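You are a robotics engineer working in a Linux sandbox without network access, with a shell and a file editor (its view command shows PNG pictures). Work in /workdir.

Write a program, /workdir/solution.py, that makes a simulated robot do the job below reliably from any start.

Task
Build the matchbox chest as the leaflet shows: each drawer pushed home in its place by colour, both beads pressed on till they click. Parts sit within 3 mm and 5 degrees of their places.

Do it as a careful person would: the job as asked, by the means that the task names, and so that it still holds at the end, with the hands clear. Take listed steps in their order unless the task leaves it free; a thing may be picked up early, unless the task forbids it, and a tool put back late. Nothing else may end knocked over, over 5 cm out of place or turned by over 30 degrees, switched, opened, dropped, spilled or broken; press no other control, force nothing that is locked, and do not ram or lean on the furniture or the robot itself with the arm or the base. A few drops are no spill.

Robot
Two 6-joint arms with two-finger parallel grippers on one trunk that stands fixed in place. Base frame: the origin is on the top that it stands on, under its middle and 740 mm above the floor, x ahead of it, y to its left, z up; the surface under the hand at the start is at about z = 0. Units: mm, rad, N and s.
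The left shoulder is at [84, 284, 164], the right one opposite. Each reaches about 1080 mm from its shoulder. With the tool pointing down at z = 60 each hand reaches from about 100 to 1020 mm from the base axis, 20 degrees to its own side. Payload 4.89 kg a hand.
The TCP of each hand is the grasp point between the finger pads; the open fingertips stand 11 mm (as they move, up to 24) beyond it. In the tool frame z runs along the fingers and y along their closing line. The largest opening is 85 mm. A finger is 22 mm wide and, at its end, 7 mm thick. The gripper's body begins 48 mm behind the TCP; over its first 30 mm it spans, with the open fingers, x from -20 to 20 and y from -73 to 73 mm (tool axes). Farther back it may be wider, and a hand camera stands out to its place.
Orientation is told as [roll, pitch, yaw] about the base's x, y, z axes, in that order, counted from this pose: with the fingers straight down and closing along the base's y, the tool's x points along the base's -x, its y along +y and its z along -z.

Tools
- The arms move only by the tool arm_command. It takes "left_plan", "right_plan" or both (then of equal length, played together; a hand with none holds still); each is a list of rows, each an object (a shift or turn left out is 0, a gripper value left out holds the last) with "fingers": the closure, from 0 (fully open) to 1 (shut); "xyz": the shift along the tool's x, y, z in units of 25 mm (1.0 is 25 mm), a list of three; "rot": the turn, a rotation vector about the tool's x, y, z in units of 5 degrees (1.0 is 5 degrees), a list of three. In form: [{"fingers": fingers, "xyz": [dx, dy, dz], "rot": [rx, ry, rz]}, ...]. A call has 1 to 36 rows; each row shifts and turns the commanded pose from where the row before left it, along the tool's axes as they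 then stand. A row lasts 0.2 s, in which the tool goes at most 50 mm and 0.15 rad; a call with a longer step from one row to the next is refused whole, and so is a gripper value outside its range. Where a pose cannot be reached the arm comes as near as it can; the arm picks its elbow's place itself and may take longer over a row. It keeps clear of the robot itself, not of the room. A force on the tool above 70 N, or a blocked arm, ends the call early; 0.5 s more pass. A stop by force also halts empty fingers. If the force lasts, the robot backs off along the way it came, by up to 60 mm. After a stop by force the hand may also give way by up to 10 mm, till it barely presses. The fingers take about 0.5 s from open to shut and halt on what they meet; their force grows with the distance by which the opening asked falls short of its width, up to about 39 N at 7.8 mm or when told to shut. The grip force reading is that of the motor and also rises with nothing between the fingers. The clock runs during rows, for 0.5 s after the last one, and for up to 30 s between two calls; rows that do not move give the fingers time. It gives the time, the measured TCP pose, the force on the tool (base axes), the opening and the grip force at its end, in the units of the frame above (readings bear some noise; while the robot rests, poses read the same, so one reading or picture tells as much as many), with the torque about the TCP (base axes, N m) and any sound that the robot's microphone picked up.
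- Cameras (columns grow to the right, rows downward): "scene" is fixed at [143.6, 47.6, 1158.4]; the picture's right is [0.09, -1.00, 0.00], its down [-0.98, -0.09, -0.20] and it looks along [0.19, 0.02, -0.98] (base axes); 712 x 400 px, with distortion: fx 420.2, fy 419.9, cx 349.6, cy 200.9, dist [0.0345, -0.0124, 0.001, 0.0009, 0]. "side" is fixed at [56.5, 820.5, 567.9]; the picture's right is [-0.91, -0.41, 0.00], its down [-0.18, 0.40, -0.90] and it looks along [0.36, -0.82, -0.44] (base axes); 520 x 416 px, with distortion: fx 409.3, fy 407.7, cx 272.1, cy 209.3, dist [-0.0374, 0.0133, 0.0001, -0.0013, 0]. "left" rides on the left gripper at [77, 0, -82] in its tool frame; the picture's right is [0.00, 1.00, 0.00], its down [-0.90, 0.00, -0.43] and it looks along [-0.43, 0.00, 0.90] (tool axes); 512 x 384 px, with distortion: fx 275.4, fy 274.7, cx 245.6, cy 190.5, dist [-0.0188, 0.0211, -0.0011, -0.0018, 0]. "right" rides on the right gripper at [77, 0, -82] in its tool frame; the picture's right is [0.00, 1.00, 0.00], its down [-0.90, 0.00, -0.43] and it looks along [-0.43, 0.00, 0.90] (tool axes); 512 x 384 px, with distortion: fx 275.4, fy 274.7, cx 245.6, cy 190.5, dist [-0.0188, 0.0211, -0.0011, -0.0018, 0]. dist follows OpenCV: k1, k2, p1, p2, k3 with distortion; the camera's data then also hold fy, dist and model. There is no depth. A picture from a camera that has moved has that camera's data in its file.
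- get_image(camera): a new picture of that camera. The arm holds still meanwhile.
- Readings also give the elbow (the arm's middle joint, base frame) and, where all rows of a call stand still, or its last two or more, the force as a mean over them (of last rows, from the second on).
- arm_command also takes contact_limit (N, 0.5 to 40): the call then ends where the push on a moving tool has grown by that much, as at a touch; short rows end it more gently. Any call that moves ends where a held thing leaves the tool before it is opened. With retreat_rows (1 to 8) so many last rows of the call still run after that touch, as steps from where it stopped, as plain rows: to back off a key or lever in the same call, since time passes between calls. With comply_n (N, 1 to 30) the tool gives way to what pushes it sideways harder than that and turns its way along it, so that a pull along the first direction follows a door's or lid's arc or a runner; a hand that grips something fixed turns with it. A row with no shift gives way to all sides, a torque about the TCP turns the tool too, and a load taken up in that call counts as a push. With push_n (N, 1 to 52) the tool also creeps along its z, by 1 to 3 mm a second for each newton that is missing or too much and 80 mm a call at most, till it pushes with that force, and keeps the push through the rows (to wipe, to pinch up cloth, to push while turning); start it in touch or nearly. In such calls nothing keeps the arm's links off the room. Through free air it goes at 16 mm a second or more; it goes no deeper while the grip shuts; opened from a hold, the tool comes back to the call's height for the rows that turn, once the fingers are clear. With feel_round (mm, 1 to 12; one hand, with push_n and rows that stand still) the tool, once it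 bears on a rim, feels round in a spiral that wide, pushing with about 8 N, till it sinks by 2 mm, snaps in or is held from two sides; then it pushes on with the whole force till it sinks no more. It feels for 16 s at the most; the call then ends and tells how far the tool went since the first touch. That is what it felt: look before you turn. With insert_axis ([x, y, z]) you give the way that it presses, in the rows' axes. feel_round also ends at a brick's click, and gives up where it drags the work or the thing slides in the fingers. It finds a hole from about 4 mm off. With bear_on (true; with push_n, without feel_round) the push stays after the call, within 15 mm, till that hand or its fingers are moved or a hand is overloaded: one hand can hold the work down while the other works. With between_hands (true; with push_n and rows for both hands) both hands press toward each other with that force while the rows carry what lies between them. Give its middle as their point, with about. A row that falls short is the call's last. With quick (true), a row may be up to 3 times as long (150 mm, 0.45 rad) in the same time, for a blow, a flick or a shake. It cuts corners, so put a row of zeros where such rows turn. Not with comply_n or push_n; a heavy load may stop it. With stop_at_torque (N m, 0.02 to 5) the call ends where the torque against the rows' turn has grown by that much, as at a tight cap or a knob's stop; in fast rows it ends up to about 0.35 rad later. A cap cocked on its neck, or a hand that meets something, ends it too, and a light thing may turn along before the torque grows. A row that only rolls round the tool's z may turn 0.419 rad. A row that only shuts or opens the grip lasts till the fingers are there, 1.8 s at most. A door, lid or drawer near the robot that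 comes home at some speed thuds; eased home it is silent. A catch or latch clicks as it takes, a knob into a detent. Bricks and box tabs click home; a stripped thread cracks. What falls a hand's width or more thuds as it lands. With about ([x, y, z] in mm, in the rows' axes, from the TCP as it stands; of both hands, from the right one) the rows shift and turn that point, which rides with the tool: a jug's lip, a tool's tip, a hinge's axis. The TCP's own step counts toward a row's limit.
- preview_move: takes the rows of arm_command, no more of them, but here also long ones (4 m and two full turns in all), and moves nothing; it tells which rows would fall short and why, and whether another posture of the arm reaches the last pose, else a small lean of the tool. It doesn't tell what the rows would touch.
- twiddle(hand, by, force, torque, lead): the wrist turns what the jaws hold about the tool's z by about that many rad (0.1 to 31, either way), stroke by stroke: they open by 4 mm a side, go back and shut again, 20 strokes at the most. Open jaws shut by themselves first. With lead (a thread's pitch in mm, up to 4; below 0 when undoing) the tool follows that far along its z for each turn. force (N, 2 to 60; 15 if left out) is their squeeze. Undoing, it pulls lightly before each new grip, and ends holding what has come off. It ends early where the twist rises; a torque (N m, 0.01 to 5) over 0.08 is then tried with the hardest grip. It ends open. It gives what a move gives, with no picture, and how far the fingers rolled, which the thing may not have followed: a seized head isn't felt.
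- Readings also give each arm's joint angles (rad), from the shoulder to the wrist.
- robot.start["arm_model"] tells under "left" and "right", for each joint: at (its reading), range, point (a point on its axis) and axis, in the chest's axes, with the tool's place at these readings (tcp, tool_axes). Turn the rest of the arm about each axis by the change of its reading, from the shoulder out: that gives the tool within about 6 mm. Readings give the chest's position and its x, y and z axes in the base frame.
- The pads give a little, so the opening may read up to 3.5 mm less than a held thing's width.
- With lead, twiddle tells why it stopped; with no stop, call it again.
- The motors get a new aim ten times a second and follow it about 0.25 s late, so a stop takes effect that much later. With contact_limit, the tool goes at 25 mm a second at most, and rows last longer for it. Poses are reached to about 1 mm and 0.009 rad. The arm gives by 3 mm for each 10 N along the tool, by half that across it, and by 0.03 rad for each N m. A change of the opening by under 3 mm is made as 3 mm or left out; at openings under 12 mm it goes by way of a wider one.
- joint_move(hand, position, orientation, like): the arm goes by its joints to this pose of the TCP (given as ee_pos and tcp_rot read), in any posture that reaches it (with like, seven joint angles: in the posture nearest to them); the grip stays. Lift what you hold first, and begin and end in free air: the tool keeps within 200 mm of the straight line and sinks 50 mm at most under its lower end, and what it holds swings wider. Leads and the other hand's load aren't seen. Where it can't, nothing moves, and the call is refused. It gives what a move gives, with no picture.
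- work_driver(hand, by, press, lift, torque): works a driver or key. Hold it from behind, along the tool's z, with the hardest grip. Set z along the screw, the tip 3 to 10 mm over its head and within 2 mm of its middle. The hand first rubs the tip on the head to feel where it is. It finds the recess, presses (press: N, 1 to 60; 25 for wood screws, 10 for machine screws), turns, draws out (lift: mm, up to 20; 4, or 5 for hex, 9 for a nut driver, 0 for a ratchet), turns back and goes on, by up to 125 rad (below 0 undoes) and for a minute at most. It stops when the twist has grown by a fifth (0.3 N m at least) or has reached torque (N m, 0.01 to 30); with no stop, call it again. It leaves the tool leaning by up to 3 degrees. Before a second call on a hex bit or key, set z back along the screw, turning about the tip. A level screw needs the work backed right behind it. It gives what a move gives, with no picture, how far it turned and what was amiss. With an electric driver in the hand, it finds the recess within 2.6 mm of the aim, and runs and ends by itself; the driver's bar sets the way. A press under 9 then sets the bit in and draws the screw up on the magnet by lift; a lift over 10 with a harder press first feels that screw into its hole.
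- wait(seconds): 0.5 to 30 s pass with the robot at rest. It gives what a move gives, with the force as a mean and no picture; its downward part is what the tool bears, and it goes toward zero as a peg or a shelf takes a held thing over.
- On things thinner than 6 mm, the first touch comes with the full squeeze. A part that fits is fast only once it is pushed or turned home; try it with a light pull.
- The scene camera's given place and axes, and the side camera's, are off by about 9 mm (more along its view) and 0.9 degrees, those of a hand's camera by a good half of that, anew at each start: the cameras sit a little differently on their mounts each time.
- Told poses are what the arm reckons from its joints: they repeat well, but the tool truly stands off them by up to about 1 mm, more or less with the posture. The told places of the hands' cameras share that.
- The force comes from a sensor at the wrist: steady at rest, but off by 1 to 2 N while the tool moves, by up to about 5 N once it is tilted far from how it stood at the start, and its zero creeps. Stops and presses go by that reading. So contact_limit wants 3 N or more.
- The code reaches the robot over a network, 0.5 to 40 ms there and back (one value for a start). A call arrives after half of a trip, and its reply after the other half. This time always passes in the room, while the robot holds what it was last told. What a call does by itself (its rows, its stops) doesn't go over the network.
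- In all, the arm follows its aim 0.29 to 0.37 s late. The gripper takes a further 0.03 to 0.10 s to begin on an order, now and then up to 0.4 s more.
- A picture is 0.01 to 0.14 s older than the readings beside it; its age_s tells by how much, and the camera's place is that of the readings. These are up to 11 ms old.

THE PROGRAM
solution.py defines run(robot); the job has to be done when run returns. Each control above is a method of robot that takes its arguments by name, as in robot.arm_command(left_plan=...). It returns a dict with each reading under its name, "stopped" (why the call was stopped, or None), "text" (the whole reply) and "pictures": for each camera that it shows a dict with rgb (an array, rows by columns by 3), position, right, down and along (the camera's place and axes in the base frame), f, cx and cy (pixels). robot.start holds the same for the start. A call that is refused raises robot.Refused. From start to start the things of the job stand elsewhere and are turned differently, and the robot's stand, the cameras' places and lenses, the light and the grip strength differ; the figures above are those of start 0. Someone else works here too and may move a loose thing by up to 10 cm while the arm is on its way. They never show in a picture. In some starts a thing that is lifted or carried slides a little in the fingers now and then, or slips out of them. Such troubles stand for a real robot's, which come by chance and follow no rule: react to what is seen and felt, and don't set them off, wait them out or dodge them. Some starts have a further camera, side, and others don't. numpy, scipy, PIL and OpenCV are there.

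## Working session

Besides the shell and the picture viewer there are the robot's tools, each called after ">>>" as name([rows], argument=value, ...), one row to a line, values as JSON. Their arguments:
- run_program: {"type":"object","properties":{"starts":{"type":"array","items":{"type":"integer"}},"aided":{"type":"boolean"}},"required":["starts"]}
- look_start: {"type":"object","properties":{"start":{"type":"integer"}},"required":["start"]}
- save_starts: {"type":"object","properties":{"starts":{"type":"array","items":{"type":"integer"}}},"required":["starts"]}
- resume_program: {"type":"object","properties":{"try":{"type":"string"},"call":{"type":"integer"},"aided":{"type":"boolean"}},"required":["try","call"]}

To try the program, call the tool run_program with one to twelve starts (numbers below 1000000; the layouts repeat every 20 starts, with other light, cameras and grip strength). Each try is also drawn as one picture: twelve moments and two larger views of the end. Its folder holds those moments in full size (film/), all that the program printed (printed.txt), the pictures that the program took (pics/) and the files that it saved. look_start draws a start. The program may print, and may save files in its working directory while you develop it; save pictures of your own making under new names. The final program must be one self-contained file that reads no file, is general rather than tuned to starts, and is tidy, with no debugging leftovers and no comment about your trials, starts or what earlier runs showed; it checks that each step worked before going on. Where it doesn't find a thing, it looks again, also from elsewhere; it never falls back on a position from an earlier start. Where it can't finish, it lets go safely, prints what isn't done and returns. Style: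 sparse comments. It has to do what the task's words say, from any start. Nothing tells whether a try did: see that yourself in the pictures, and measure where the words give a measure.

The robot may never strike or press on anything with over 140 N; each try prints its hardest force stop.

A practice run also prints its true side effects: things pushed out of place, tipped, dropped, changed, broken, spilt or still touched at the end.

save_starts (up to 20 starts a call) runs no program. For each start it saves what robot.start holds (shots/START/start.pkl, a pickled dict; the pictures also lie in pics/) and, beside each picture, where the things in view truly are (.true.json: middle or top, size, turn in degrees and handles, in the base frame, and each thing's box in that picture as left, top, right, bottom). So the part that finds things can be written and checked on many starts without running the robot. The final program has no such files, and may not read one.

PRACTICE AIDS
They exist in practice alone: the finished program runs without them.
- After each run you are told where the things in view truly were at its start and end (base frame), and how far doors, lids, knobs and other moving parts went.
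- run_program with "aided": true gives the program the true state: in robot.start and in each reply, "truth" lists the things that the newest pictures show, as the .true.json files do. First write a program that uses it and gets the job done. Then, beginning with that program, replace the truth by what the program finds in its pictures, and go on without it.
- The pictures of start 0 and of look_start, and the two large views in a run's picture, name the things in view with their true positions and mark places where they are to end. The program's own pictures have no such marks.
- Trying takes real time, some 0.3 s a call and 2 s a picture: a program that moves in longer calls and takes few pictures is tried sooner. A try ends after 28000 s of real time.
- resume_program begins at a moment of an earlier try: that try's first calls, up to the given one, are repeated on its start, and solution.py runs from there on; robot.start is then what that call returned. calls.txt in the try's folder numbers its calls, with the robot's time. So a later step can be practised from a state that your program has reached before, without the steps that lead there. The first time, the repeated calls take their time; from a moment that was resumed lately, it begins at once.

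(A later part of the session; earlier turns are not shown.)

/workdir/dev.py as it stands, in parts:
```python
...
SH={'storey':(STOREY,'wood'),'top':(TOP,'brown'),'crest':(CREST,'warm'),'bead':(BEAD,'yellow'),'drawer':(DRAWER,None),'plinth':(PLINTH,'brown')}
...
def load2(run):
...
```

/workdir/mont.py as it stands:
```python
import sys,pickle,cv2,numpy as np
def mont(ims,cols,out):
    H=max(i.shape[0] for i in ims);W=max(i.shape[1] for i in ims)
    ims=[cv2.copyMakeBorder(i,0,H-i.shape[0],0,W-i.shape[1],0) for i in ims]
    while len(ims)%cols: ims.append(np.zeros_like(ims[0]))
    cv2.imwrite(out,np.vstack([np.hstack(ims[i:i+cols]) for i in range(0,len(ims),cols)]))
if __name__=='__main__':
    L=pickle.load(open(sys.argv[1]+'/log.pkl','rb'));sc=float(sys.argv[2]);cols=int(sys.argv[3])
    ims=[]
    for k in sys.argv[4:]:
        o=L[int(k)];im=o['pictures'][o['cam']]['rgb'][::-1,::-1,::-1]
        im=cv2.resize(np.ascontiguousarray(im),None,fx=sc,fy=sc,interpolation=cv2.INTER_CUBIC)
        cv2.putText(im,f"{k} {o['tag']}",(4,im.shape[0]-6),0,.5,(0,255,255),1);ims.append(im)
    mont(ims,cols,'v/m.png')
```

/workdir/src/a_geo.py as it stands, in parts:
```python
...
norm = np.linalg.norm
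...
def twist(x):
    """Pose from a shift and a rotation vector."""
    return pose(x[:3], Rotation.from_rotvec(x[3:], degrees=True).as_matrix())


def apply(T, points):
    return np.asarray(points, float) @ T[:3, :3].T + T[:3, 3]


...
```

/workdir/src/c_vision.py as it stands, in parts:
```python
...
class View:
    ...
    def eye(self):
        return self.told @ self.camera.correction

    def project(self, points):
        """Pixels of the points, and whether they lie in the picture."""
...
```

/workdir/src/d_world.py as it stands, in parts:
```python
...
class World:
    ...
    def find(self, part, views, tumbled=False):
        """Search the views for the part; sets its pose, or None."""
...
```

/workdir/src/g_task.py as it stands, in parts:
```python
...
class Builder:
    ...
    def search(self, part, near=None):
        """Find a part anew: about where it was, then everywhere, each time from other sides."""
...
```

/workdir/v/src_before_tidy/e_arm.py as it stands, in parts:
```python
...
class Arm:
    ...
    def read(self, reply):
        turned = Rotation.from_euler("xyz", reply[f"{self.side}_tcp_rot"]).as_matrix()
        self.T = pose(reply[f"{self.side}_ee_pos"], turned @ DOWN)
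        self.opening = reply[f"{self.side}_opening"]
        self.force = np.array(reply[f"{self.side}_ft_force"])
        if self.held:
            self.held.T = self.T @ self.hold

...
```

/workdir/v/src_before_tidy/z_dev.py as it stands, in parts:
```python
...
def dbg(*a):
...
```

```bash
cd /workdir && cut -c1-170 runs/022_start22/dbg.txt | awk '/===== 9/,/===== 10/' | grep -v "best" | sed -n 1,60p; cat dev.py
```

```text
[602 788s p116] ===== 9 red drawer of storey 2
[608 801s p118] examined red drawer [ 455.9 -509.1   21.8] y88 t0 0.85 2
[610 801s p118] plan right cost 0.0 60.4 [178.  20.   0.] [-0. 20.  0.]
[610 801s p118] chest [ 389.67 -120.31   11.67] -0.08 0.51
[610 801s p118] support [-0.07 -0.   -0.  ] -0.08 0.56
[613 808s p119] hover red drawer [ 0.04 -0.32  0.04] [0.32 0.22] 0.76
[616 813s p119] down [ 0.15 -0.07 -0.34] [ 0.7 -0.7  1.8]
[620 816s p119] reach right [290. -95.  80.  -0.  20.   0.] (row 10: the arm would meet the robot's body; short by 7.0 mm and 0.07
[621 816s p119] reach right [290. -95.  80.  -0.  20.   0.] (row 9: the arm would meet the robot's body; short by 36.0 mm and 0.29
[624 824s p120] in hand red drawer 0 2 [ 0.36  0.07 -1.2 ] [ 0.03  2.19 -0.04] 0.7
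[626 826s p120] settle 0 [ 0.3 -0.5  0. ] 0.22
[628 829s p120] insert red drawer (0, 0) left 54.68 short 22 [-54.68   0.66   0.75] [ 0.9  2.8 -0.7]
[633 836s p120] settle 1 [-0.4  0.4 -0.2] 0.18
[635 838s p120] insert red drawer (1, 0) left 53.63 short 22 [-53.63   0.08   2.2 ] [ 1.8  3.7 -1. ]
[640 845s p120] settle 1 [-0.5  0.4 -0.3] 0.18
[642 848s p120] insert red drawer (-1, 0) left 54.88 short 22 [-54.88   0.5   -0.25] [ 0.2  2.8 -0.9]
[645 851s p120] settle 0 [-0.2  0.5  0. ] 0.23
[647 854s p120] insert red drawer (0, 1) left 54.73 short 22 [-54.73   1.6    0.9 ] [ 1.1  2.9 -0.6]
[652 861s p120] settle 1 [0.3 0.2 0.5] 0.23
[654 863s p120] insert red drawer (0, -1) left 53.98 short 22 [-53.98  -0.86   1.55] [ 1.8  3.4 -0.2]
[656 865s p121] in hand red drawer 0 2 [ 0.26  0.   -0.66] [ 0.02  2.05 -0.03] 0.69
[658 867s p121] settle 0 [-0.3  0.2 -0.1] 0.16
[660 870s p121] insert red drawer (0, 0) left 54.58 short 22 [-54.58  -0.2    0.85] [ 0.6  3.7 -0.8]
[663 874s p121] settle 0 [ 0.1 -0.   0. ] 0.23
[665 877s p121] insert red drawer (1, 1) left 52.73 short 22 [-52.73   0.34   2.3 ] [ 1.6  2.7 -1.2]
[668 881s p121] settle 0 [-0.1 -0.1  0.3] 0.23
[670 883s p121] insert red drawer (-1, -1) left 54.78 short 22 [-54.78  -0.6   -0.15] [ 0.2  3.1 -0.8]
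[675 890s p121] settle 1 [-0.1  0.1 -0.1] 0.18
[677 892s p121] insert red drawer (1, -1) left 53.13 short 22 [-53.13  -0.92   2.3 ] [ 1.4  3.2 -1.2]
[680 896s p121] settle 0 [-0.2 -0.   0.3] 0.18
[682 899s p121] insert red drawer (-1, 1) left 54.88 short 22 [-54.88   1.1   -0.25] [ 0.8  3.6 -0.6]
[684 900s p122] in hand red drawer 0 2 [ 0.27  0.07 -0.76] [ 0.03  1.82 -0.03] 0.71
[686 903s p122] settle 0 [ 0.3 -0.5  0.3] 0.22
[688 906s p122] insert red drawer (0, 0) left 54.03 short 22 [-54.03  -0.43   1.9 ] [ 2.1  3.  -0.8]
[691 910s p122] settle 0 [-0.1 -0.4 -0.2] 0.22
[694 914s p122] push [ 8. -0.  0.] [ 0.3  0.1 -0.7]
[695 917s p122] insert red drawer (2, 0) left 21.53 short 22 [-21.53   0.48   3.  ] [ 1.   2.9 -1.1]
[704 930s p122] push [ 9.4 -0.   0. ] [ 0.8 -0.6  0.5]
[706 933s p122] push [ 9.9 -0.   0. ] [ 0.7 -0.3  0.5]
[708 936s p122] push [ 6.8 -0.   0. ] [0.4 0.  0.4]
[710 938s p122] push [ 2. -0.  0.] [-0.4 -0.3  0.6]
[712 941s p122] push [ 1. -0.  0.] [-0.6 -0.2  0.7]
[714 944s p122] push [ 1. -0.  0.] [-3.4 -0.3  1.2]
[714 944s p122] pushed [ 0.53  0.04 -0.1 ] [-2.7  2.2  0.7] True
[725 954s p125] chest [ 389.86 -120.53   11.5 ] 0.05 0.51
[725 954s p125] support [0.07 0.05 0.  ] 0.05 0.66
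[725 954s p125] verify red drawer 0 [0.1  0.22 0.07] 0.0 0.46
[725 954s p125] ===== 10 blue drawer of storey 2
import pickle,glob,os,sys,time
exec(''.join(open(f'/workdir/src/{n}.py').read() for n in ('a_geo','b_parts','c_vision','d_world','e_arm','f_grips','g_task')))
def dbg(*a):pass
from mont import mont
SH={'storey':(STOREY,'wood'),'top':(TOP,'brown'),'crest':(CREST,'warm'),'bead':(BEAD,'yellow'),'drawer':(DRAWER,None),'plinth':(PLINTH,'brown')}
def load(run,recal=False):
    L=pickle.load(open(run+'/log.pkl','rb'));cams={n:Camera() for n in('left','right')};V=[]
    for o in L:
        v=View(o['pictures'][o['cam']],cams[o['cam']],o['T'],o['opening']);v.tag=o['tag'];v.side=o['cam'];v.thing=o.get('thing');V.append(v)
    f=run+'/cal2.pkl'
    if recal or not os.path.exists(f):
        out={}
        for n,c in cams.items():
            pts=calibrate(c,[v for v in V if v.side==n and v.tag=='cal']);out[n]=(c.correction,c.cast,pts)
        pickle.dump(out,open(f,'wb'))
    out=pickle.load(open(f,'rb'))
    for n,c in cams.items():c.correction,c.cast,c.cloud=out[n]
    return V,cams
def truth_part(t,V):
    k=t['name'].split()[-1];sh,col=SH[k];c=(sh.corners.min(0)+sh.corners.max(0))/2
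    T=shift(*t['centre'])@turn('z',t['yaw']+90)@shift(*-c)
    p=Part(k,sh,col);p.T=T;p.tilt=t['tilt']
    if col is None:
        sc={c:sum(float(sample(v.signal(c),v.project(p.middle[None,None])[0])[0,0]) for v in V) for c in('red','green','blue')};p.colour=max(sc,key=sc.get)
    return p
def draw(p,T,v,others=(),k=3,pad=14,size=None,reach=1):
    ch,ow=visible_edges(p,T,v,others);px=v.project(apply(T,p.shape.corners))[0]
    lo=np.maximum(px.min(0)-pad,0).astype(int);hi=np.minimum(px.max(0)+pad,[511,383]).astype(int)
    if size:k=size/max(hi-lo)
    im=cv2.resize(np.ascontiguousarray(v.rgb[lo[1]:hi[1],lo[0]:hi[0],::-1]),None,fx=k,fy=k,interpolation=cv2.INTER_CUBIC)
    if len(ch):
        off,con,g=measure_edges(p,T,v,ch,ow,reach);q=v.project(apply(T,p.shape.point[ch]))[0]
        for a,o,c in zip(q,off,con):
            cv2.circle(im,tuple((((a-lo+.5)*k-.5)*4).round().astype(int)),5,(255,0,255) if c<.15 else (0,255,0) if abs(o)<.7 else (0,0,255),-1,cv2.LINE_AA,2)
    return np.ascontiguousarray(im[::-1,::-1])
RUNS=sorted(glob.glob('/workdir/runs/00[89]*'))
def rect(v,T,o,ex,ey,ru,rv,k=6,grid=10,gain=1):
    u,w=np.meshgrid(np.arange(ru[0],ru[1],1/k),np.arange(rv[0],rv[1],1/k))
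    P=apply(T,np.array(o,float)+u[...,None]*np.array(ex,float)+w[...,None]*np.array(ey,float))
    im=cv2.remap(v.rgb[...,::-1].copy(),v.project(P)[0].astype(np.float32),None,cv2.INTER_CUBIC)
    im=np.clip(im*float(gain),0,255).astype(np.uint8)
    for a in range(int(np.ceil(ru[0]/grid))*grid,int(ru[1]),grid):
        x=int(round((a-ru[0])*k));cv2.putText(im,str(a),(x-8,10),0,.35,(255,255,0),1)
        for b in range(int(np.ceil(rv[0]/grid))*grid,int(rv[1]),grid):
            cv2.drawMarker(im,(x,int(round((b-rv[0])*k))),(255,255,0),cv2.MARKER_CROSS,4,1)
    for b in range(int(np.ceil(rv[0]/grid))*grid,int(rv[1]),grid):cv2.putText(im,str(b),(0,int((b-rv[0])*k)+3),0,.35,(255,255,0),1)
    return im
def load2(run):
    run=sorted(glob.glob(f'/workdir/runs/{run}*'))[0] if not run.startswith('/') else run
    D=pickle.load(open(run+'/log.pkl','rb'));cams={}
    for n,(c,k) in D['cams'].items():cams[n]=Camera();cams[n].correction,cams[n].cast=c,k
    V=[]
    for o in D['log']:
        p=dict(o['pic']);p['rgb']=cv2.imdecode(p['rgb'],1)
        v=View(p,cams[o['cam']],o['T'],o['opening']);v.o=o;v.side=o['cam'];V.append(v)
    return V,cams
def world_at(v):
    W=World()
    for q,(T,pl) in zip([W.plinth]+W.loose,v.o['parts']):q.T,q.placed=T,pl
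    if W.plinth.T is not None:W.lay_out(np.zeros((0,3)))
    return W
def full(v,W=None,k=1):
    im=cv2.resize(np.ascontiguousarray(v.rgb[...,::-1]),None,fx=k,fy=k,interpolation=cv2.INTER_CUBIC)
    for p in (W.others() if W else ()):
        ch,ow=visible_edges(p,p.T,v,W.others(p))
        for a in v.project(apply(p.T,p.shape.point[ch]))[0]:cv2.circle(im,tuple((((a+.5)*k-.5)*4).round().astype(int)),3,(255,0,255),-1,cv2.LINE_AA,2)
    return np.ascontiguousarray(im[::-1,::-1])
```

```bash
cd /workdir && cut -c1-170 runs/022_start29/dbg.txt | awk '/===== 4/,/===== 7/' | grep -v "chest\|support\|reach\|best" | sed -n 18,200p | grep -v "down\|settle" | cut -c1-130; cat mont.py
```

```text
[428 512s p91] not gripped 19.5
[447 542s p95] bore 0.81
[447 542s p95] examined bead [ 252.5 -188.2   21. ] y-18 t90 0.76 4
[451 547s p95] staging bead right [-0. -0.  0.] [-0. -0.  0.] [263.  11.  12.] 1.0
[454 553s p96] hover bead [ 0.2  -0.01  0.05] [0.2 0. ] 0.63
[459 561s p96] not gripped 19.2
[525 594s p100] bore 1.78
[525 594s p100] examined bead [ 213.1 -217.3    8.6] y-132 t90 0.59 4
[529 599s p100] staging bead right [-0. -0.  0.] [-0. -0.  0.] [ 373. -309.   12.] 1.0
[532 606s p101] hover bead [0.21 0.07 0.03] [0.23 0.  ] 0.6
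[537 613s p101] not gripped 19.5
[556 643s p105] bore 0.7
[556 643s p105] examined bead [ 252.4 -188.1   20.6] y-18 t90 0.71 4
[560 648s p105] staging bead right [-0. -0.  0.] [-0. -0.  0.] [263.  11.  12.] 1.0
[563 654s p106] hover bead [0.38 0.31 0.04] [0.49 0.  ] 0.69
[634 701s p110] bore 1.71
[634 701s p110] examined bead [ 213.  -218.     8.7] y-138 t90 0.54 4
[638 705s p110] staging bead right [-0. -0.  0.] [-0. -0.  0.] [ 373. -309.   12.] 1.0
[641 711s p111] hover bead [0.07 0.3  0.01] [0.31 0.  ] 0.67
[646 719s p111] not gripped 19.5
[662 745s p115] bore 0.71
[662 745s p115] examined bead [265.6  10.8  20.6] y-6 t90 0.56 4
[664 745s p115] plan left cost 8.2 30 [ 84. -15.   0.] [-120.   75.    0.]
[678 768s p119] hover bead [-0.37  0.34 -0.04] [0.5 0. ] 0.75
[689 790s p119] rim bead 2.16 [-1.1  2.5  1.4]
[693 795s p119] insert bead (0, 0) left 8.23 short 3.5 [-0.35 -0.99  8.23] [-0.6  2.2  0.9]
[699 802s p119] insert bead (1, 0) left 8.03 short 3.5 [ 0.72 -0.32  8.03] [0.4 2.5 0.2]
[703 808s p119] insert bead (-1, 0) left 2.13 short 3.5 [-0.66  0.37  2.13] [-0.1  2.2  0.8]
[709 820s p119] touch 0.899476458920276 [-0.6  0.8  2. ]
[710 822s p119] HEARD heard: snap
[710 822s p119] press 25 -0.8005235410797127 [-2.1  2.9 26. ]
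[721 831s p122] verify bead 0 [ 0.81 -0.74 -0.75] 0.2 0.94
[721 831s p122] ===== 5 right bead
[783 866s p126] bore 1.8
[783 866s p126] examined bead [ 213.1 -218.6    8.7] y-132 t90 0.6 4
[787 871s p126] staging bead right [-0. -0.  0.] [-0. -0.  0.] [ 373. -309.   12.] 1.0
[790 877s p127] hover bead [0.4  0.02 0.04] [0.4 0. ] 0.6
[795 884s p127] not gripped 19.5
[857 917s p131] bore 1.84
[857 917s p131] examined bead [ 213.1 -219.6    8.8] y-132 t90 0.6 4
[861 922s p131] staging bead right [-0. -0.  0.] [-0. -0.  0.] [ 373. -309.   12.] 1.0
[864 928s p132] hover bead [ 0.5  -0.09  0.06] [0.51 0.  ] 0.61
[869 935s p132] not gripped 19.5
[931 968s p136] bore 1.84
[931 968s p136] examined bead [ 213.1 -220.8    8.8] y-132 t90 0.58 4
[937 972s p136] staging bead right [ -0. -15.   0.] [ -0. -15.   0.] [ 373. -309.   12.] 1.0
[940 979s p137] hover bead [0.7  0.04 0.01] [0.7 0. ] 0.74
[945 987s p137] not gripped 19.5
[1011 1020s p141] bore 1.83
[1011 1020s p141] examined bead [ 213.3 -222.1    8.8] y-132 t90 0.6 4
[1015 1024s p141] staging bead right [ -0. -15.   0.] [ -0. -15.   0.] [ 373. -309.   12.] 1.0
[1018 1032s p142] hover bead [ 0.37  0.06 -0.01] [0.38 0.  ] 0.75
[1023 1039s p142] not gripped 19.5
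[1085 1073s p146] bore 1.72
[1085 1073s p146] examined bead [ 213.3 -223.1    8.8] y-132 t90 0.57 4
[1089 1078s p146] staging bead right [ -0. -15.   0.] [ -0. -15.   0.] [ 373. -309.   12.] 1.0
[1092 1085s p147] hover bead [ 0.33  0.11 -0.01] [0.35 0.  ] 0.75
[1097 1093s p147] not gripped 19.5
[1159 1127s p151] bore 1.79
[1159 1127s p151] examined bead [ 213.2 -223.7    8.7] y-132 t90 0.58 4
[1163 1132s p151] staging bead right [ -0. -15.   0.] [ -0. -15.   0.] [ 373. -309.   12.] 1.0
[1166 1139s p152] hover bead [ 0.6  -0.2   0.02] [0.63 0.  ] 0.73
[1171 1147s p152] not gripped 19.5
[1225 1180s p156] bore 1.61
[1225 1180s p156] examined bead [ 213.3 -223.8    8.8] y-132 t90 0.56 4
[1229 1185s p156] staging bead right [ -0. -15.   0.] [ -0. -15.   0.] [ 373. -309.   12.] 1.0
[1232 1192s p157] hover bead [ 0.11 -0.36 -0.01] [0.38 0.  ] 0.73
[1237 1200s p157] not gripped 19.5
[1291 1233s p161] bore 1.67
[1291 1233s p161] examined bead [ 213.2 -224.9    8.8] y-132 t90 0.57 4
[1295 1238s p161] staging bead right [ -0. -15.   0.] [ -0. -15.   0.] [ 373. -309.   12.] 1.0
[1298 1246s p162] hover bead [ 0.56 -0.18  0.01] [0.59 0.  ] 0.75
[1303 1254s p162] not gripped 19.5
[1357 1288s p166] bore 1.5
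[1357 1288s p166] examined bead [ 213.  -225.7    8.7] y-132 t90 0.55 4
[1361 1292s p166] staging bead right [ -0. -15.   0.] [ -0. -15.   0.] [ 373. -309.   12.] 1.0
[1364 1300s p167] hover bead [ 0.63 -0.25  0.02] [0.67 0.  ] 0.8
[1369 1308s p167] not gripped 19.5
[1423 1341s p171] bore 1.7
[1423 1341s p171] examined bead [ 213.1 -226.8    8.7] y-132 t90 0.56 4
[1427 1346s p171] staging bead right [ -0. -15.   0.] [ -0. -15.   0.] [ 373. -309.   12.] 1.0
[1430 1354s p172] hover bead [ 0.5  -0.25  0.02] [0.56 0.  ] 0.73
[1435 1362s p172] not gripped 19.5
[1489 1395s p176] bore 1.81
[1489 1395s p176] examined bead [ 213.1 -228.1    8.8] y-132 t90 0.55 4
[1493 1400s p176] staging bead right [ -0. -15.   0.] [ -0. -15.   0.] [ 373. -309.   12.] 1.0
[1496 1406s p177] hover bead [ 0.36 -0.28  0.01] [0.46 0.  ] 0.73
[1501 1414s p177] not gripped 19.5
[1556 1448s p181] bore 1.77
[1556 1448s p181] examined bead [ 213.1 -229.     8.8] y-132 t90 0.56 4
[1560 1453s p181] staging bead right [ -0. -15.   0.] [ -0. -15.   0.] [ 373. -309.   12.] 1.0
[1563 1461s p182] hover bead [ 0.54 -0.44  0.02] [0.69 0.  ] 0.76
[1587 1497s p186] bore 1.0
[1587 1497s p186] examined bead [ 373.6 -308.9   20.7] y-90 t90 0.83 4
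[1591 1497s p186] plan right cost 8.2 30 [  0. -15.   0.] [90. 75.  0.]
[1603 1511s p190] hover bead [ 0.2   0.31 -0.08] [0.37 0.  ] 0.72
[1613 1529s p190] rim bead -0.11 [-0.7 -2.1 -0.6]
[1617 1535s p190] insert bead (0, 0) left 2.33 short 3.5 [-0.38 -0.27  2.33] [-0.8 -2.1 -0.8]
[1623 1547s p190] touch 1.3995347621418546 [ 1.1 -0.8  0.9]
[1624 1548s p190] HEARD heard: snap
[1624 1548s p190] press 25 -0.30046523785813406 [-3.1 -4.7 26. ]
[1635 1557s p193] verify bead 0 [ 1.15  0.44 -1.61] 0.2 0.93
[1635 1557s p193] ===== 6 crest
[1643 1570s p195] examined crest [283.6 225.4  33.3] y-90 t0 0.52 2
[1645 1570s p195] plan left cost 0.0 19.2 [-90.  -0.   0.] [-90.  -0.   0.]
[1657 1586s p199] hover crest [ 0.63 -0.27  0.07] [0.69 0.17] 0.28
[1667 1602s p199] rim crest 0.79 [-0.6  0.   0.5]
[1671 1608s p199] insert crest (0, 0) left 0.39 short 0 [-0.08 -0.11  0.39] [-1.5  1.2  4.2]
[1683 1622s p202] verify crest 0 [-0.41  0.17  0.17] 0.2 0.48
[1683 1622s p202] ===== 7 blue drawer of storey 1
import sys,pickle,cv2,numpy as np
def mont(ims,cols,out):
    H=max(i.shape[0] for i in ims);W=max(i.shape[1] for i in ims)
    ims=[cv2.copyMakeBorder(i,0,H-i.shape[0],0,W-i.shape[1],0) for i in ims]
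    while len(ims)%cols: ims.append(np.zeros_like(ims[0]))
    cv2.imwrite(out,np.vstack([np.hstack(ims[i:i+cols]) for i in range(0,len(ims),cols)]))
if __name__=='__main__':
    L=pickle.load(open(sys.argv[1]+'/log.pkl','rb'));sc=float(sys.argv[2]);cols=int(sys.argv[3])
    ims=[]
    for k in sys.argv[4:]:
        o=L[int(k)];im=o['pictures'][o['cam']]['rgb'][::-1,::-1,::-1]
        im=cv2.resize(np.ascontiguousarray(im),None,fx=sc,fy=sc,interpolation=cv2.INTER_CUBIC)
        cv2.putText(im,f"{k} {o['tag']}",(4,im.shape[0]-6),0,.5,(0,255,255),1);ims.append(im)
    mont(ims,cols,'v/m.png')
```

```bash
cd /workdir && cat > t27.py <<'E'
from dev import *
V,c=load2('022_start29')
ims=[]
def crop(v,p,r=16,size=240):
    d=norm(v.eye[:3,3]-p);k=size/(2*r*275/d);px=v.project(np.array(p,float)[None])[0][0]
    M=np.array([[-k,0,size/2+k*px[0]],[0,-k,size/2+k*px[1]]])
    return cv2.warpAffine(np.ascontiguousarray(v.rgb[...,::-1]),M,(size,size),flags=cv2.INTER_CUBIC)
rows=[]
for ids,p in (((86,87,88,89,90),(213,-216.4,8.5)),((91,92,93,94,95),(252.5,-188,21)),((71,72,73,74,78),(238.6,-147.5,21)),((96,97,98,99,100),(213,-216.4,8.5))):
    rows.append(np.hstack([crop(V[i],p) for i in ids]))
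cv2.imwrite('v/b29.png',np.vstack(rows))
E
python3 t27.py
```

```text
(no output)
```

View /workdir/v/b29.png

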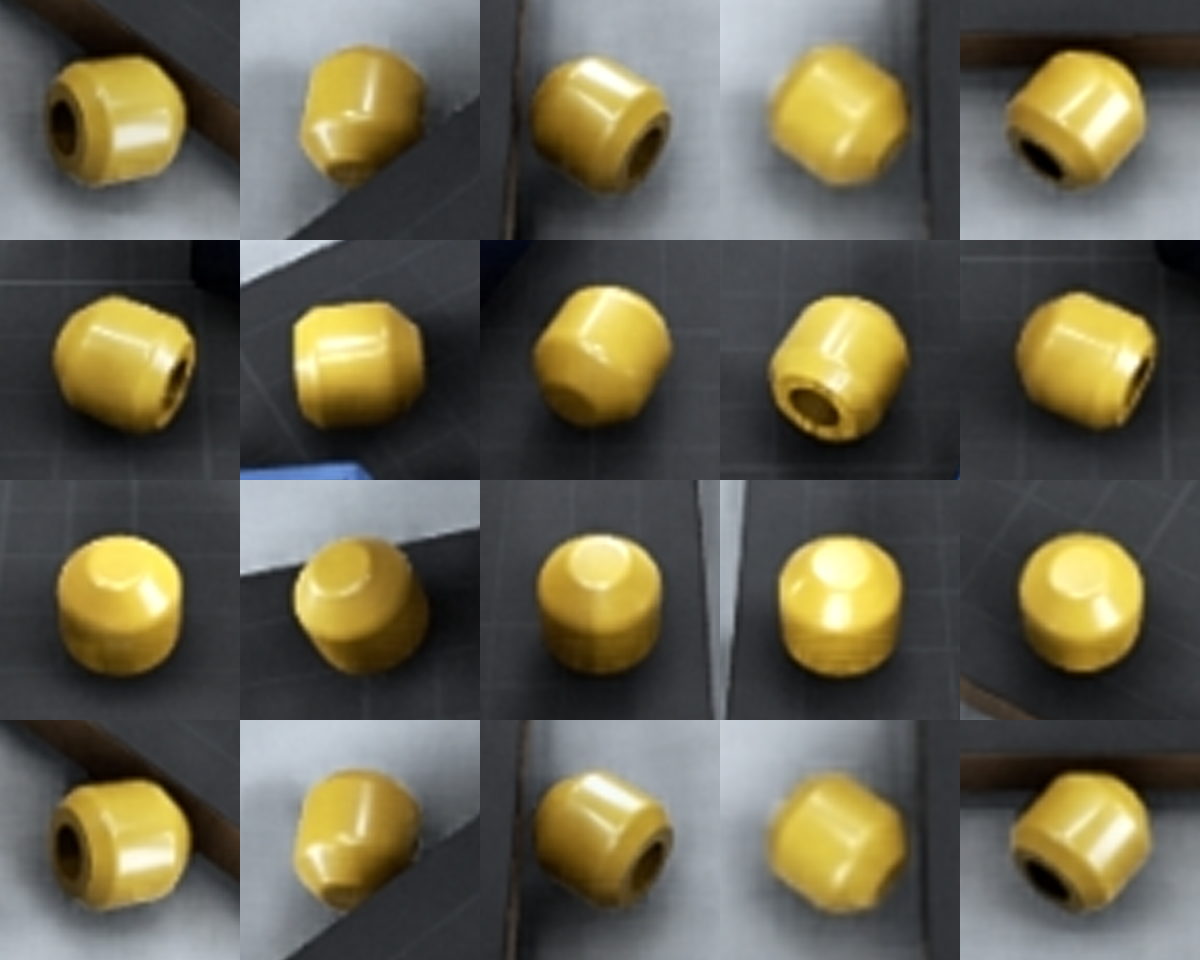

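```bash
cd /workdir && cat > t28.py <<'E'
import glob,re,numpy as np
rows=[]
for f in sorted(glob.glob('runs/02[012]*/dbg.txt')):
    L=open(f).read().split('\n');cur=None
    for l in L:
        if 'plan ' in l: plan=l[l.find('plan'):];cur=None
        m=re.search(r'in hand (\w+ drawer) (\S+) (\S+) \[(.*?)\] \[(.*?)\] (\S+)',l)
        if m and (cur is None or not cur['ins']):
            cur=cur or dict(f=f[5:16],ins=[],slid=False,plan=plan);cur['d']=np.array(m[4].split(),float);cur['r']=np.array(m[5].split(),float);cur['s']=float(m[6])
            if not any(cur is r for r in rows):rows.append(cur)
        if 'SLID' in l and cur and not cur['ins']:cur['slid']=True
        m=re.search(r'insert \w+ drawer \((.*?)\) left (\S+) short (\S+) \[(.*?)\]',l)
        if m and cur: cur['ins'].append((m[1],float(m[2]),np.array(m[4].split(),float)))
rows=[r for r in rows if r['ins']]
print(len(rows))
for r in rows:
    r['rear']=r['d'][2]-np.radians(r['r'][1])*27
for r in sorted(rows,key=lambda r:r['rear']):
    print(r['f'][1:],f"rear {r['rear']:.1f} pitch {r['r'][1]:.1f} s{r['s']:.2f}",'SLID' if r['slid'] else '',' '.join(f"{i[2][2]:.1f}{'+' if i[1]<40 else 'x'}" for i in r['ins']), r['plan'].split()[3])
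E
python3 t28.py | awk '{printf "%s | ", $0; if (NR%2==0) print ""}'
```

```text
42 | 22_start25 rear -8.3 pitch 3.9 s0.61 SLID 1.4x 3.4x -0.3+ 0.0 | 
22_start24 rear -4.7 pitch 4.1 s0.69 SLID 1.3+ 0.0 | 22_start22 rear -4.0 pitch 4.2 s0.60 SLID 0.8+ 2.0 | 
22_start24 rear -3.6 pitch 3.6 s0.66 SLID 1.8+ 0.0 | 22_start22 rear -2.2 pitch 2.2 s0.70  0.8x 2.2x -0.2x 0.9x 1.6x 0.8x 2.3x -0.1x 2.3x -0.2x 1.9x 3.0+ 0.0 | 
22_start24 rear -1.8 pitch 2.1 s0.53  2.1x 2.1+ 2.0 | 22_start20 rear -1.1 pitch 1.8 s0.51  1.4+ 2.0 | 
22_start24 rear -0.6 pitch 0.5 s0.71  0.9x 2.4+ 0.0 | 22_start27 rear -0.4 pitch -0.1 s0.61  1.2+ 0.0 | 
22_start27 rear -0.3 pitch -0.2 s0.62  1.5+ 0.0 | 22_start27 rear -0.3 pitch -0.1 s0.55  1.3+ 1.0 | 
22_start25 rear -0.2 pitch -0.4 s0.63  1.6x 2.0+ 0.0 | 22_start25 rear -0.1 pitch -0.2 s0.59  1.0+ 0.0 | 
22_start27 rear -0.0 pitch -0.1 s0.56  1.3+ 0.0 | 22_start20 rear -0.0 pitch -0.5 s0.66  0.8+ 0.0 | 
22_start20 rear 0.0 pitch -0.4 s0.65  0.7+ 0.0 | 22_start23 rear 0.0 pitch 1.0 s0.52  1.0+ 2.0 | 
22_start25 rear 0.1 pitch -0.3 s0.60  0.8+ 0.0 | 22_start20 rear 0.2 pitch -0.6 s0.61  1.1+ 0.0 | 
22_start25 rear 0.2 pitch -0.4 s0.67  1.3+ 0.0 | 22_start29 rear 0.2 pitch 0.2 s0.71  1.1+ 0.0 | 
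22_start29 rear 0.2 pitch 0.6 s0.48  1.3+ 2.0 | 22_start20 rear 0.3 pitch -0.4 s0.63  1.1+ 0.0 | 
22_start22 rear 0.3 pitch 0.1 s0.63  1.6+ 1.0 | 22_start22 rear 0.3 pitch -0.2 s0.72  1.3+ 1.0 | 
22_start22 rear 0.3 pitch -0.2 s0.76  1.0+ 0.0 | 22_start27 rear 0.4 pitch -0.6 s0.60  1.1+ 0.0 | 
22_start22 rear 0.5 pitch -0.1 s0.74  1.1+ 0.0 | 22_start27 rear 0.5 pitch -0.2 s0.61  1.6+ 0.0 | 
22_start20 rear 0.5 pitch -0.5 s0.58  0.7+ 0.0 | 22_start24 rear 0.5 pitch -2.1 s0.53  1.6+ 2.0 | 
22_start24 rear 0.5 pitch -0.4 s0.45  0.9+ 2.0 | 22_start29 rear 0.5 pitch -0.1 s0.44  1.0+ 2.0 | 
22_start23 rear 0.7 pitch -0.7 s0.49  1.0+ 2.0 | 22_start29 rear 0.8 pitch 0.3 s0.51  1.1+ 2.0 | 
22_start23 rear 0.8 pitch 0.2 s0.65  1.4+ 0.0 | 22_start23 rear 0.8 pitch 0.3 s0.70  0.9+ 0.0 | 
22_start23 rear 0.9 pitch 0.1 s0.70  0.3x 2.1+ 0.0 | 22_start29 rear 0.9 pitch 0.1 s0.70  1.1+ 0.0 | 
22_start23 rear 1.1 pitch -0.0 s0.71  1.2+ 0.0 | 22_start25 rear 1.3 pitch -0.4 s0.61 SLID 0.9+ 0.0 | 
22_start29 rear 10.2 pitch -16.7 s0.65 SLID 1.7+ 0.0 | 
```

```bash
cd /workdir && cat > t29.py <<'E'
import glob,re
from dev import *
out={}
for f in sorted(glob.glob('runs/02[012]*/dbg.txt')):
    for l in open(f):
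        m=re.search(r'in hand (.*?) (0) (2) \[(.*?)\] \[(.*?)\] (\S+)',l)
        if m:
            sh=SH[m[1].split()[-1]][0];x=np.r_[np.array(m[4].split(),float),np.array(m[5].split(),float)]
            c=sh.corners-sh.middle
            out.setdefault(m[1].split()[-1],[]).append(norm(apply(twist(x),c)-c,axis=1).max())
for k,v in out.items():print(k,np.sort(v).round(1))
E
python3 t29.py; grep -a -h "in hand\|insert\|SLID" runs/022*/dbg.txt | grep -a "storey\|top\|SLID" | cut -d']' -f2- | cut -c1-90 | awk '{printf "%s |", $0; if (NR%2==0) print ""}'
```

```text
storey [0.2 0.4 0.4 0.4 0.5 0.5 0.5 0.6 0.6 0.6 0.7 0.8 0.9 0.9 1.1 1.1 1.2 1.2
 1.6 1.8 2.1 4.9]
top [0.4 0.5 0.7 0.9 0.9 1.2 1.7]
drawer [ 0.3  0.3  0.4  0.4  0.4  0.5  0.5  0.5  0.6  0.7  0.7  0.7  0.7  0.8
  0.8  0.9  0.9  0.9  0.9  0.9  1.   1.   1.   1.   1.   1.1  1.1  1.2
  1.2  1.2  1.2  1.2  1.2  1.3  1.3  1.7  1.7  1.8  1.9  2.3  2.4  3.8
  4.1  4.8  6.4 10.4]
 in hand storey 0 2 [ 0.22 -0.66  0.31] [-0.42  0.01  0.  ] 0.79 | insert storey (0, 0) left 0.1 short 0 [ 0.21 -0.24  0.1 ] [-0.4  0.2  2.4] |
 in hand storey 0 2 [-0.12 -0.26  0.5 ] [-0.02 -0.   -0.04] 0.78 | insert storey (0, 0) left -0.4 short 0 [-0.01  0.09 -0.4 ] [-0.4 -0.1  1.2] |
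 in hand storey 0 2 [ 0.18 -0.3  -0.13] [-0.1   0.01 -0.05] 0.75 | insert storey (0, 0) left -0.2 short 0 [-0.13 -0.23 -0.2 ] [-0.4  1.2  3.9] |
 in hand top 0 2 [ 0.27 -0.39 -0.39] [-0.29 -0.    0.08] 0.77 | insert top (0, 0) left -0.2 short 0 [ 0.25 -0.27 -0.2 ] [-0.4 -0.2  2.2] |
 in hand storey 0 2 [ 0.08  0.05 -0.75] [ 0.15 -0.01  0.04] 0.82 | insert storey (0, 0) left 6.36 short 0 [ 0.21 -0.39  6.36] [-0.6  0.2  1.4] |
 in hand storey 0 2 [-0.15 -0.65  0.6 ] [ 0.29 -0.01 -0.05] 0.75 | insert storey (0, 0) left 71.3 short 0 [ 0.25 -0.5  71.3 ] [-0.2  0.6 -0.4] |
 insert storey (1, 0) left 71.5 short 0 [ 1.05 -0.5  71.5 ] [-0.7  0.6  0.7] | insert storey (-1, 0) left -0.1 short 0 [-0.86  0.4  -0.1 ] [-1.2  0.8  5.7] |
 in hand storey 0 2 [ 0.16 -0.1   0.42] [-0.1   0.01  0.05] 0.76 | insert storey (0, 0) left -0.2 short 0 [ 0.15  0.23 -0.2 ] [ 0.1 -0.1  2.8] |
 in hand top 0 2 [0.07 0.22 0.19] [ 0.05 -0.01  0.03] 0.8 | insert top (0, 0) left -0.3 short 0 [ 0.17 -0.52 -0.3 ] [-0.1  0.5  2.8] |
 SLID | in hand storey 0 2 [0.05 0.04 0.17] [-0.28  0.    0.01] 0.78 |
 insert storey (0, 0) left 0.23 short 0 [-0.22 -0.18  0.23] [ 1.  -0.3  1.4] | in hand storey 0 2 [-0.02 -0.82 -0.11] [-0.16 -0.01 -0.02] 0.8 |
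 insert storey (0, 0) left -0.3 short 0 [-0.35 -0.01 -0.3 ] [0.  0.9 0.5] | in hand storey 0 2 [ 0.16 -0.05 -0.03] [-0.28  0.    0.07] 0.77 |
 insert storey (0, 0) left 0.0 short 0 [ 0.48 -0.36  0.  ] [ 0.4 -0.3  0.7] | in hand top 0 2 [ 0.13 -0.39 -0.17] [ 0.06 -0.    0.  ] 0.83 |
 insert top (0, 0) left -0.6 short 0 [ 0.21  0.12 -0.6 ] [-1.   1.3  2.6] | in hand storey 0 2 [-0.02  1.22 -0.78] [-0.14  0.    0.05] 0.76 |
 insert storey (0, 0) left -0.1 short 0 [ 0.57  0.33 -0.1 ] [0.3 0.4 0.6] | in hand storey 0 2 [-0.03 -1.67 -1.2 ] [-0.04  0.    0.03] 0.79 |
 SLID | insert storey (0, 0) left -1.6 short 0 [ 0.19 -0.12 -1.6 ] [0.3 0.7 2.6] |
 in hand storey 0 2 [ 0.26 -1.44 -0.84] [0.09 0.01 0.05] 0.75 | SLID |
 insert storey (0, 0) left -1.04 short 0 [ 0.15 -0.31 -1.04] [-0.5  1.4 -0.4] | in hand top 0 2 [ 0.36 -0.28 -1.32] [-0.21 -0.02 -0.05] 0.78 |
 insert top (0, 0) left 2.8 short 0 [0.14 0.19 2.8 ] [-0.3  0.4  1.2] | SLID |
 SLID | in hand storey 0 2 [ 0.41 -0.39 -4.74] [-0.1   0.02  0.06] 0.82 |
 SLID | insert storey (0, 0) left -0.04 short 0 [ 0.    0.11 -0.04] [-0.2 -0.1 -0.7] |
 in hand storey 0 2 [ 0.27 -0.38 -1.02] [-0.07 -0.01 -0.06] 0.8 | insert storey (0, 0) left -0.4 short 0 [ 0.37 -0.24 -0.4 ] [-0.7 -0.1  0.1] |
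 in hand storey 0 2 [ 0.4   0.45 -0.32] [ 0.07  0.01 -0.02] 0.78 | insert storey (0, 0) left -1.17 short 0 [-0.51  0.16 -1.17] [0.  0.4 3.4] |
 in hand top 0 2 [ 0.35  0.51 -0.17] [-0.12 -0.01 -0.  ] 0.82 | insert top (0, 0) left -1.19 short 0 [-0.54  0.15 -1.19] [-1.  -0.4  0.6] |
 SLID | SLID |
 in hand storey 0 2 [0.17 0.16 0.01] [-0.17  0.01 -0.06] 0.78 | insert storey (0, 0) left -0.07 short 0 [ 0.64 -0.54 -0.07] [-0.3  0.2  0.2] |
 in hand storey 0 2 [ 0.09 -0.43 -0.37] [-0.12  0.01 -0.16] 0.79 | insert storey (0, 0) left 0.0 short 0 [ 0.01 -0.46  0.  ] [-1.3 -0.3  3. ] |
 in hand storey 0 2 [ 0.04 -0.08 -0.05] [-0.12  0.01 -0.02] 0.8 | insert storey (0, 0) left -0.2 short 0 [ 0.13 -0.11 -0.2 ] [-0.4  0.7  3.3] |
 in hand top 0 2 [ 0.13 -0.04 -0.67] [-0.42 -0.01  0.05] 0.81 | insert top (0, 0) left -0.2 short 0 [ 0.08  0.06 -0.2 ] [-0.3  0.4  3.1] |
 in hand storey 0 2 [ 0.47 -0.32  0.82] [ 0.06  0.01 -0.12] 0.81 | insert storey (0, 0) left 0.1 short 0 [ 0.45 -0.09  0.1 ] [-0.4 -0.4  0.5] |
 in hand storey 0 2 [0.3  0.11 0.18] [0.07 0.01 0.18] 0.75 | insert storey (0, 0) left 0.1 short 0 [-0.01 -0.17  0.1 ] [-0.2  0.9  4.6] |
 in hand storey 0 2 [ 0.28  0.15 -0.14] [ 0.02  0.01 -0.09] 0.83 | insert storey (0, 0) left 0.12 short 0 [-0.43  0.08  0.12] [-0.3 -0.1  1. ] |
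 in hand top 0 2 [ 0.53 -0.22  0.26] [-0.39 -0.03 -0.13] 0.81 | insert top (0, 0) left -0.6 short 0 [ 0.03  0.27 -0.6 ] [-0.2 -0.4  1.7] |
 SLID | in hand storey 0 2 [-0.03  0.41  0.13] [0.06 0.   0.1 ] 0.83 |
 insert storey (0, 0) left -0.0 short 0 [ 0.15 -0.32 -0.  ] [-0.3 -0.5  1.6] |
```

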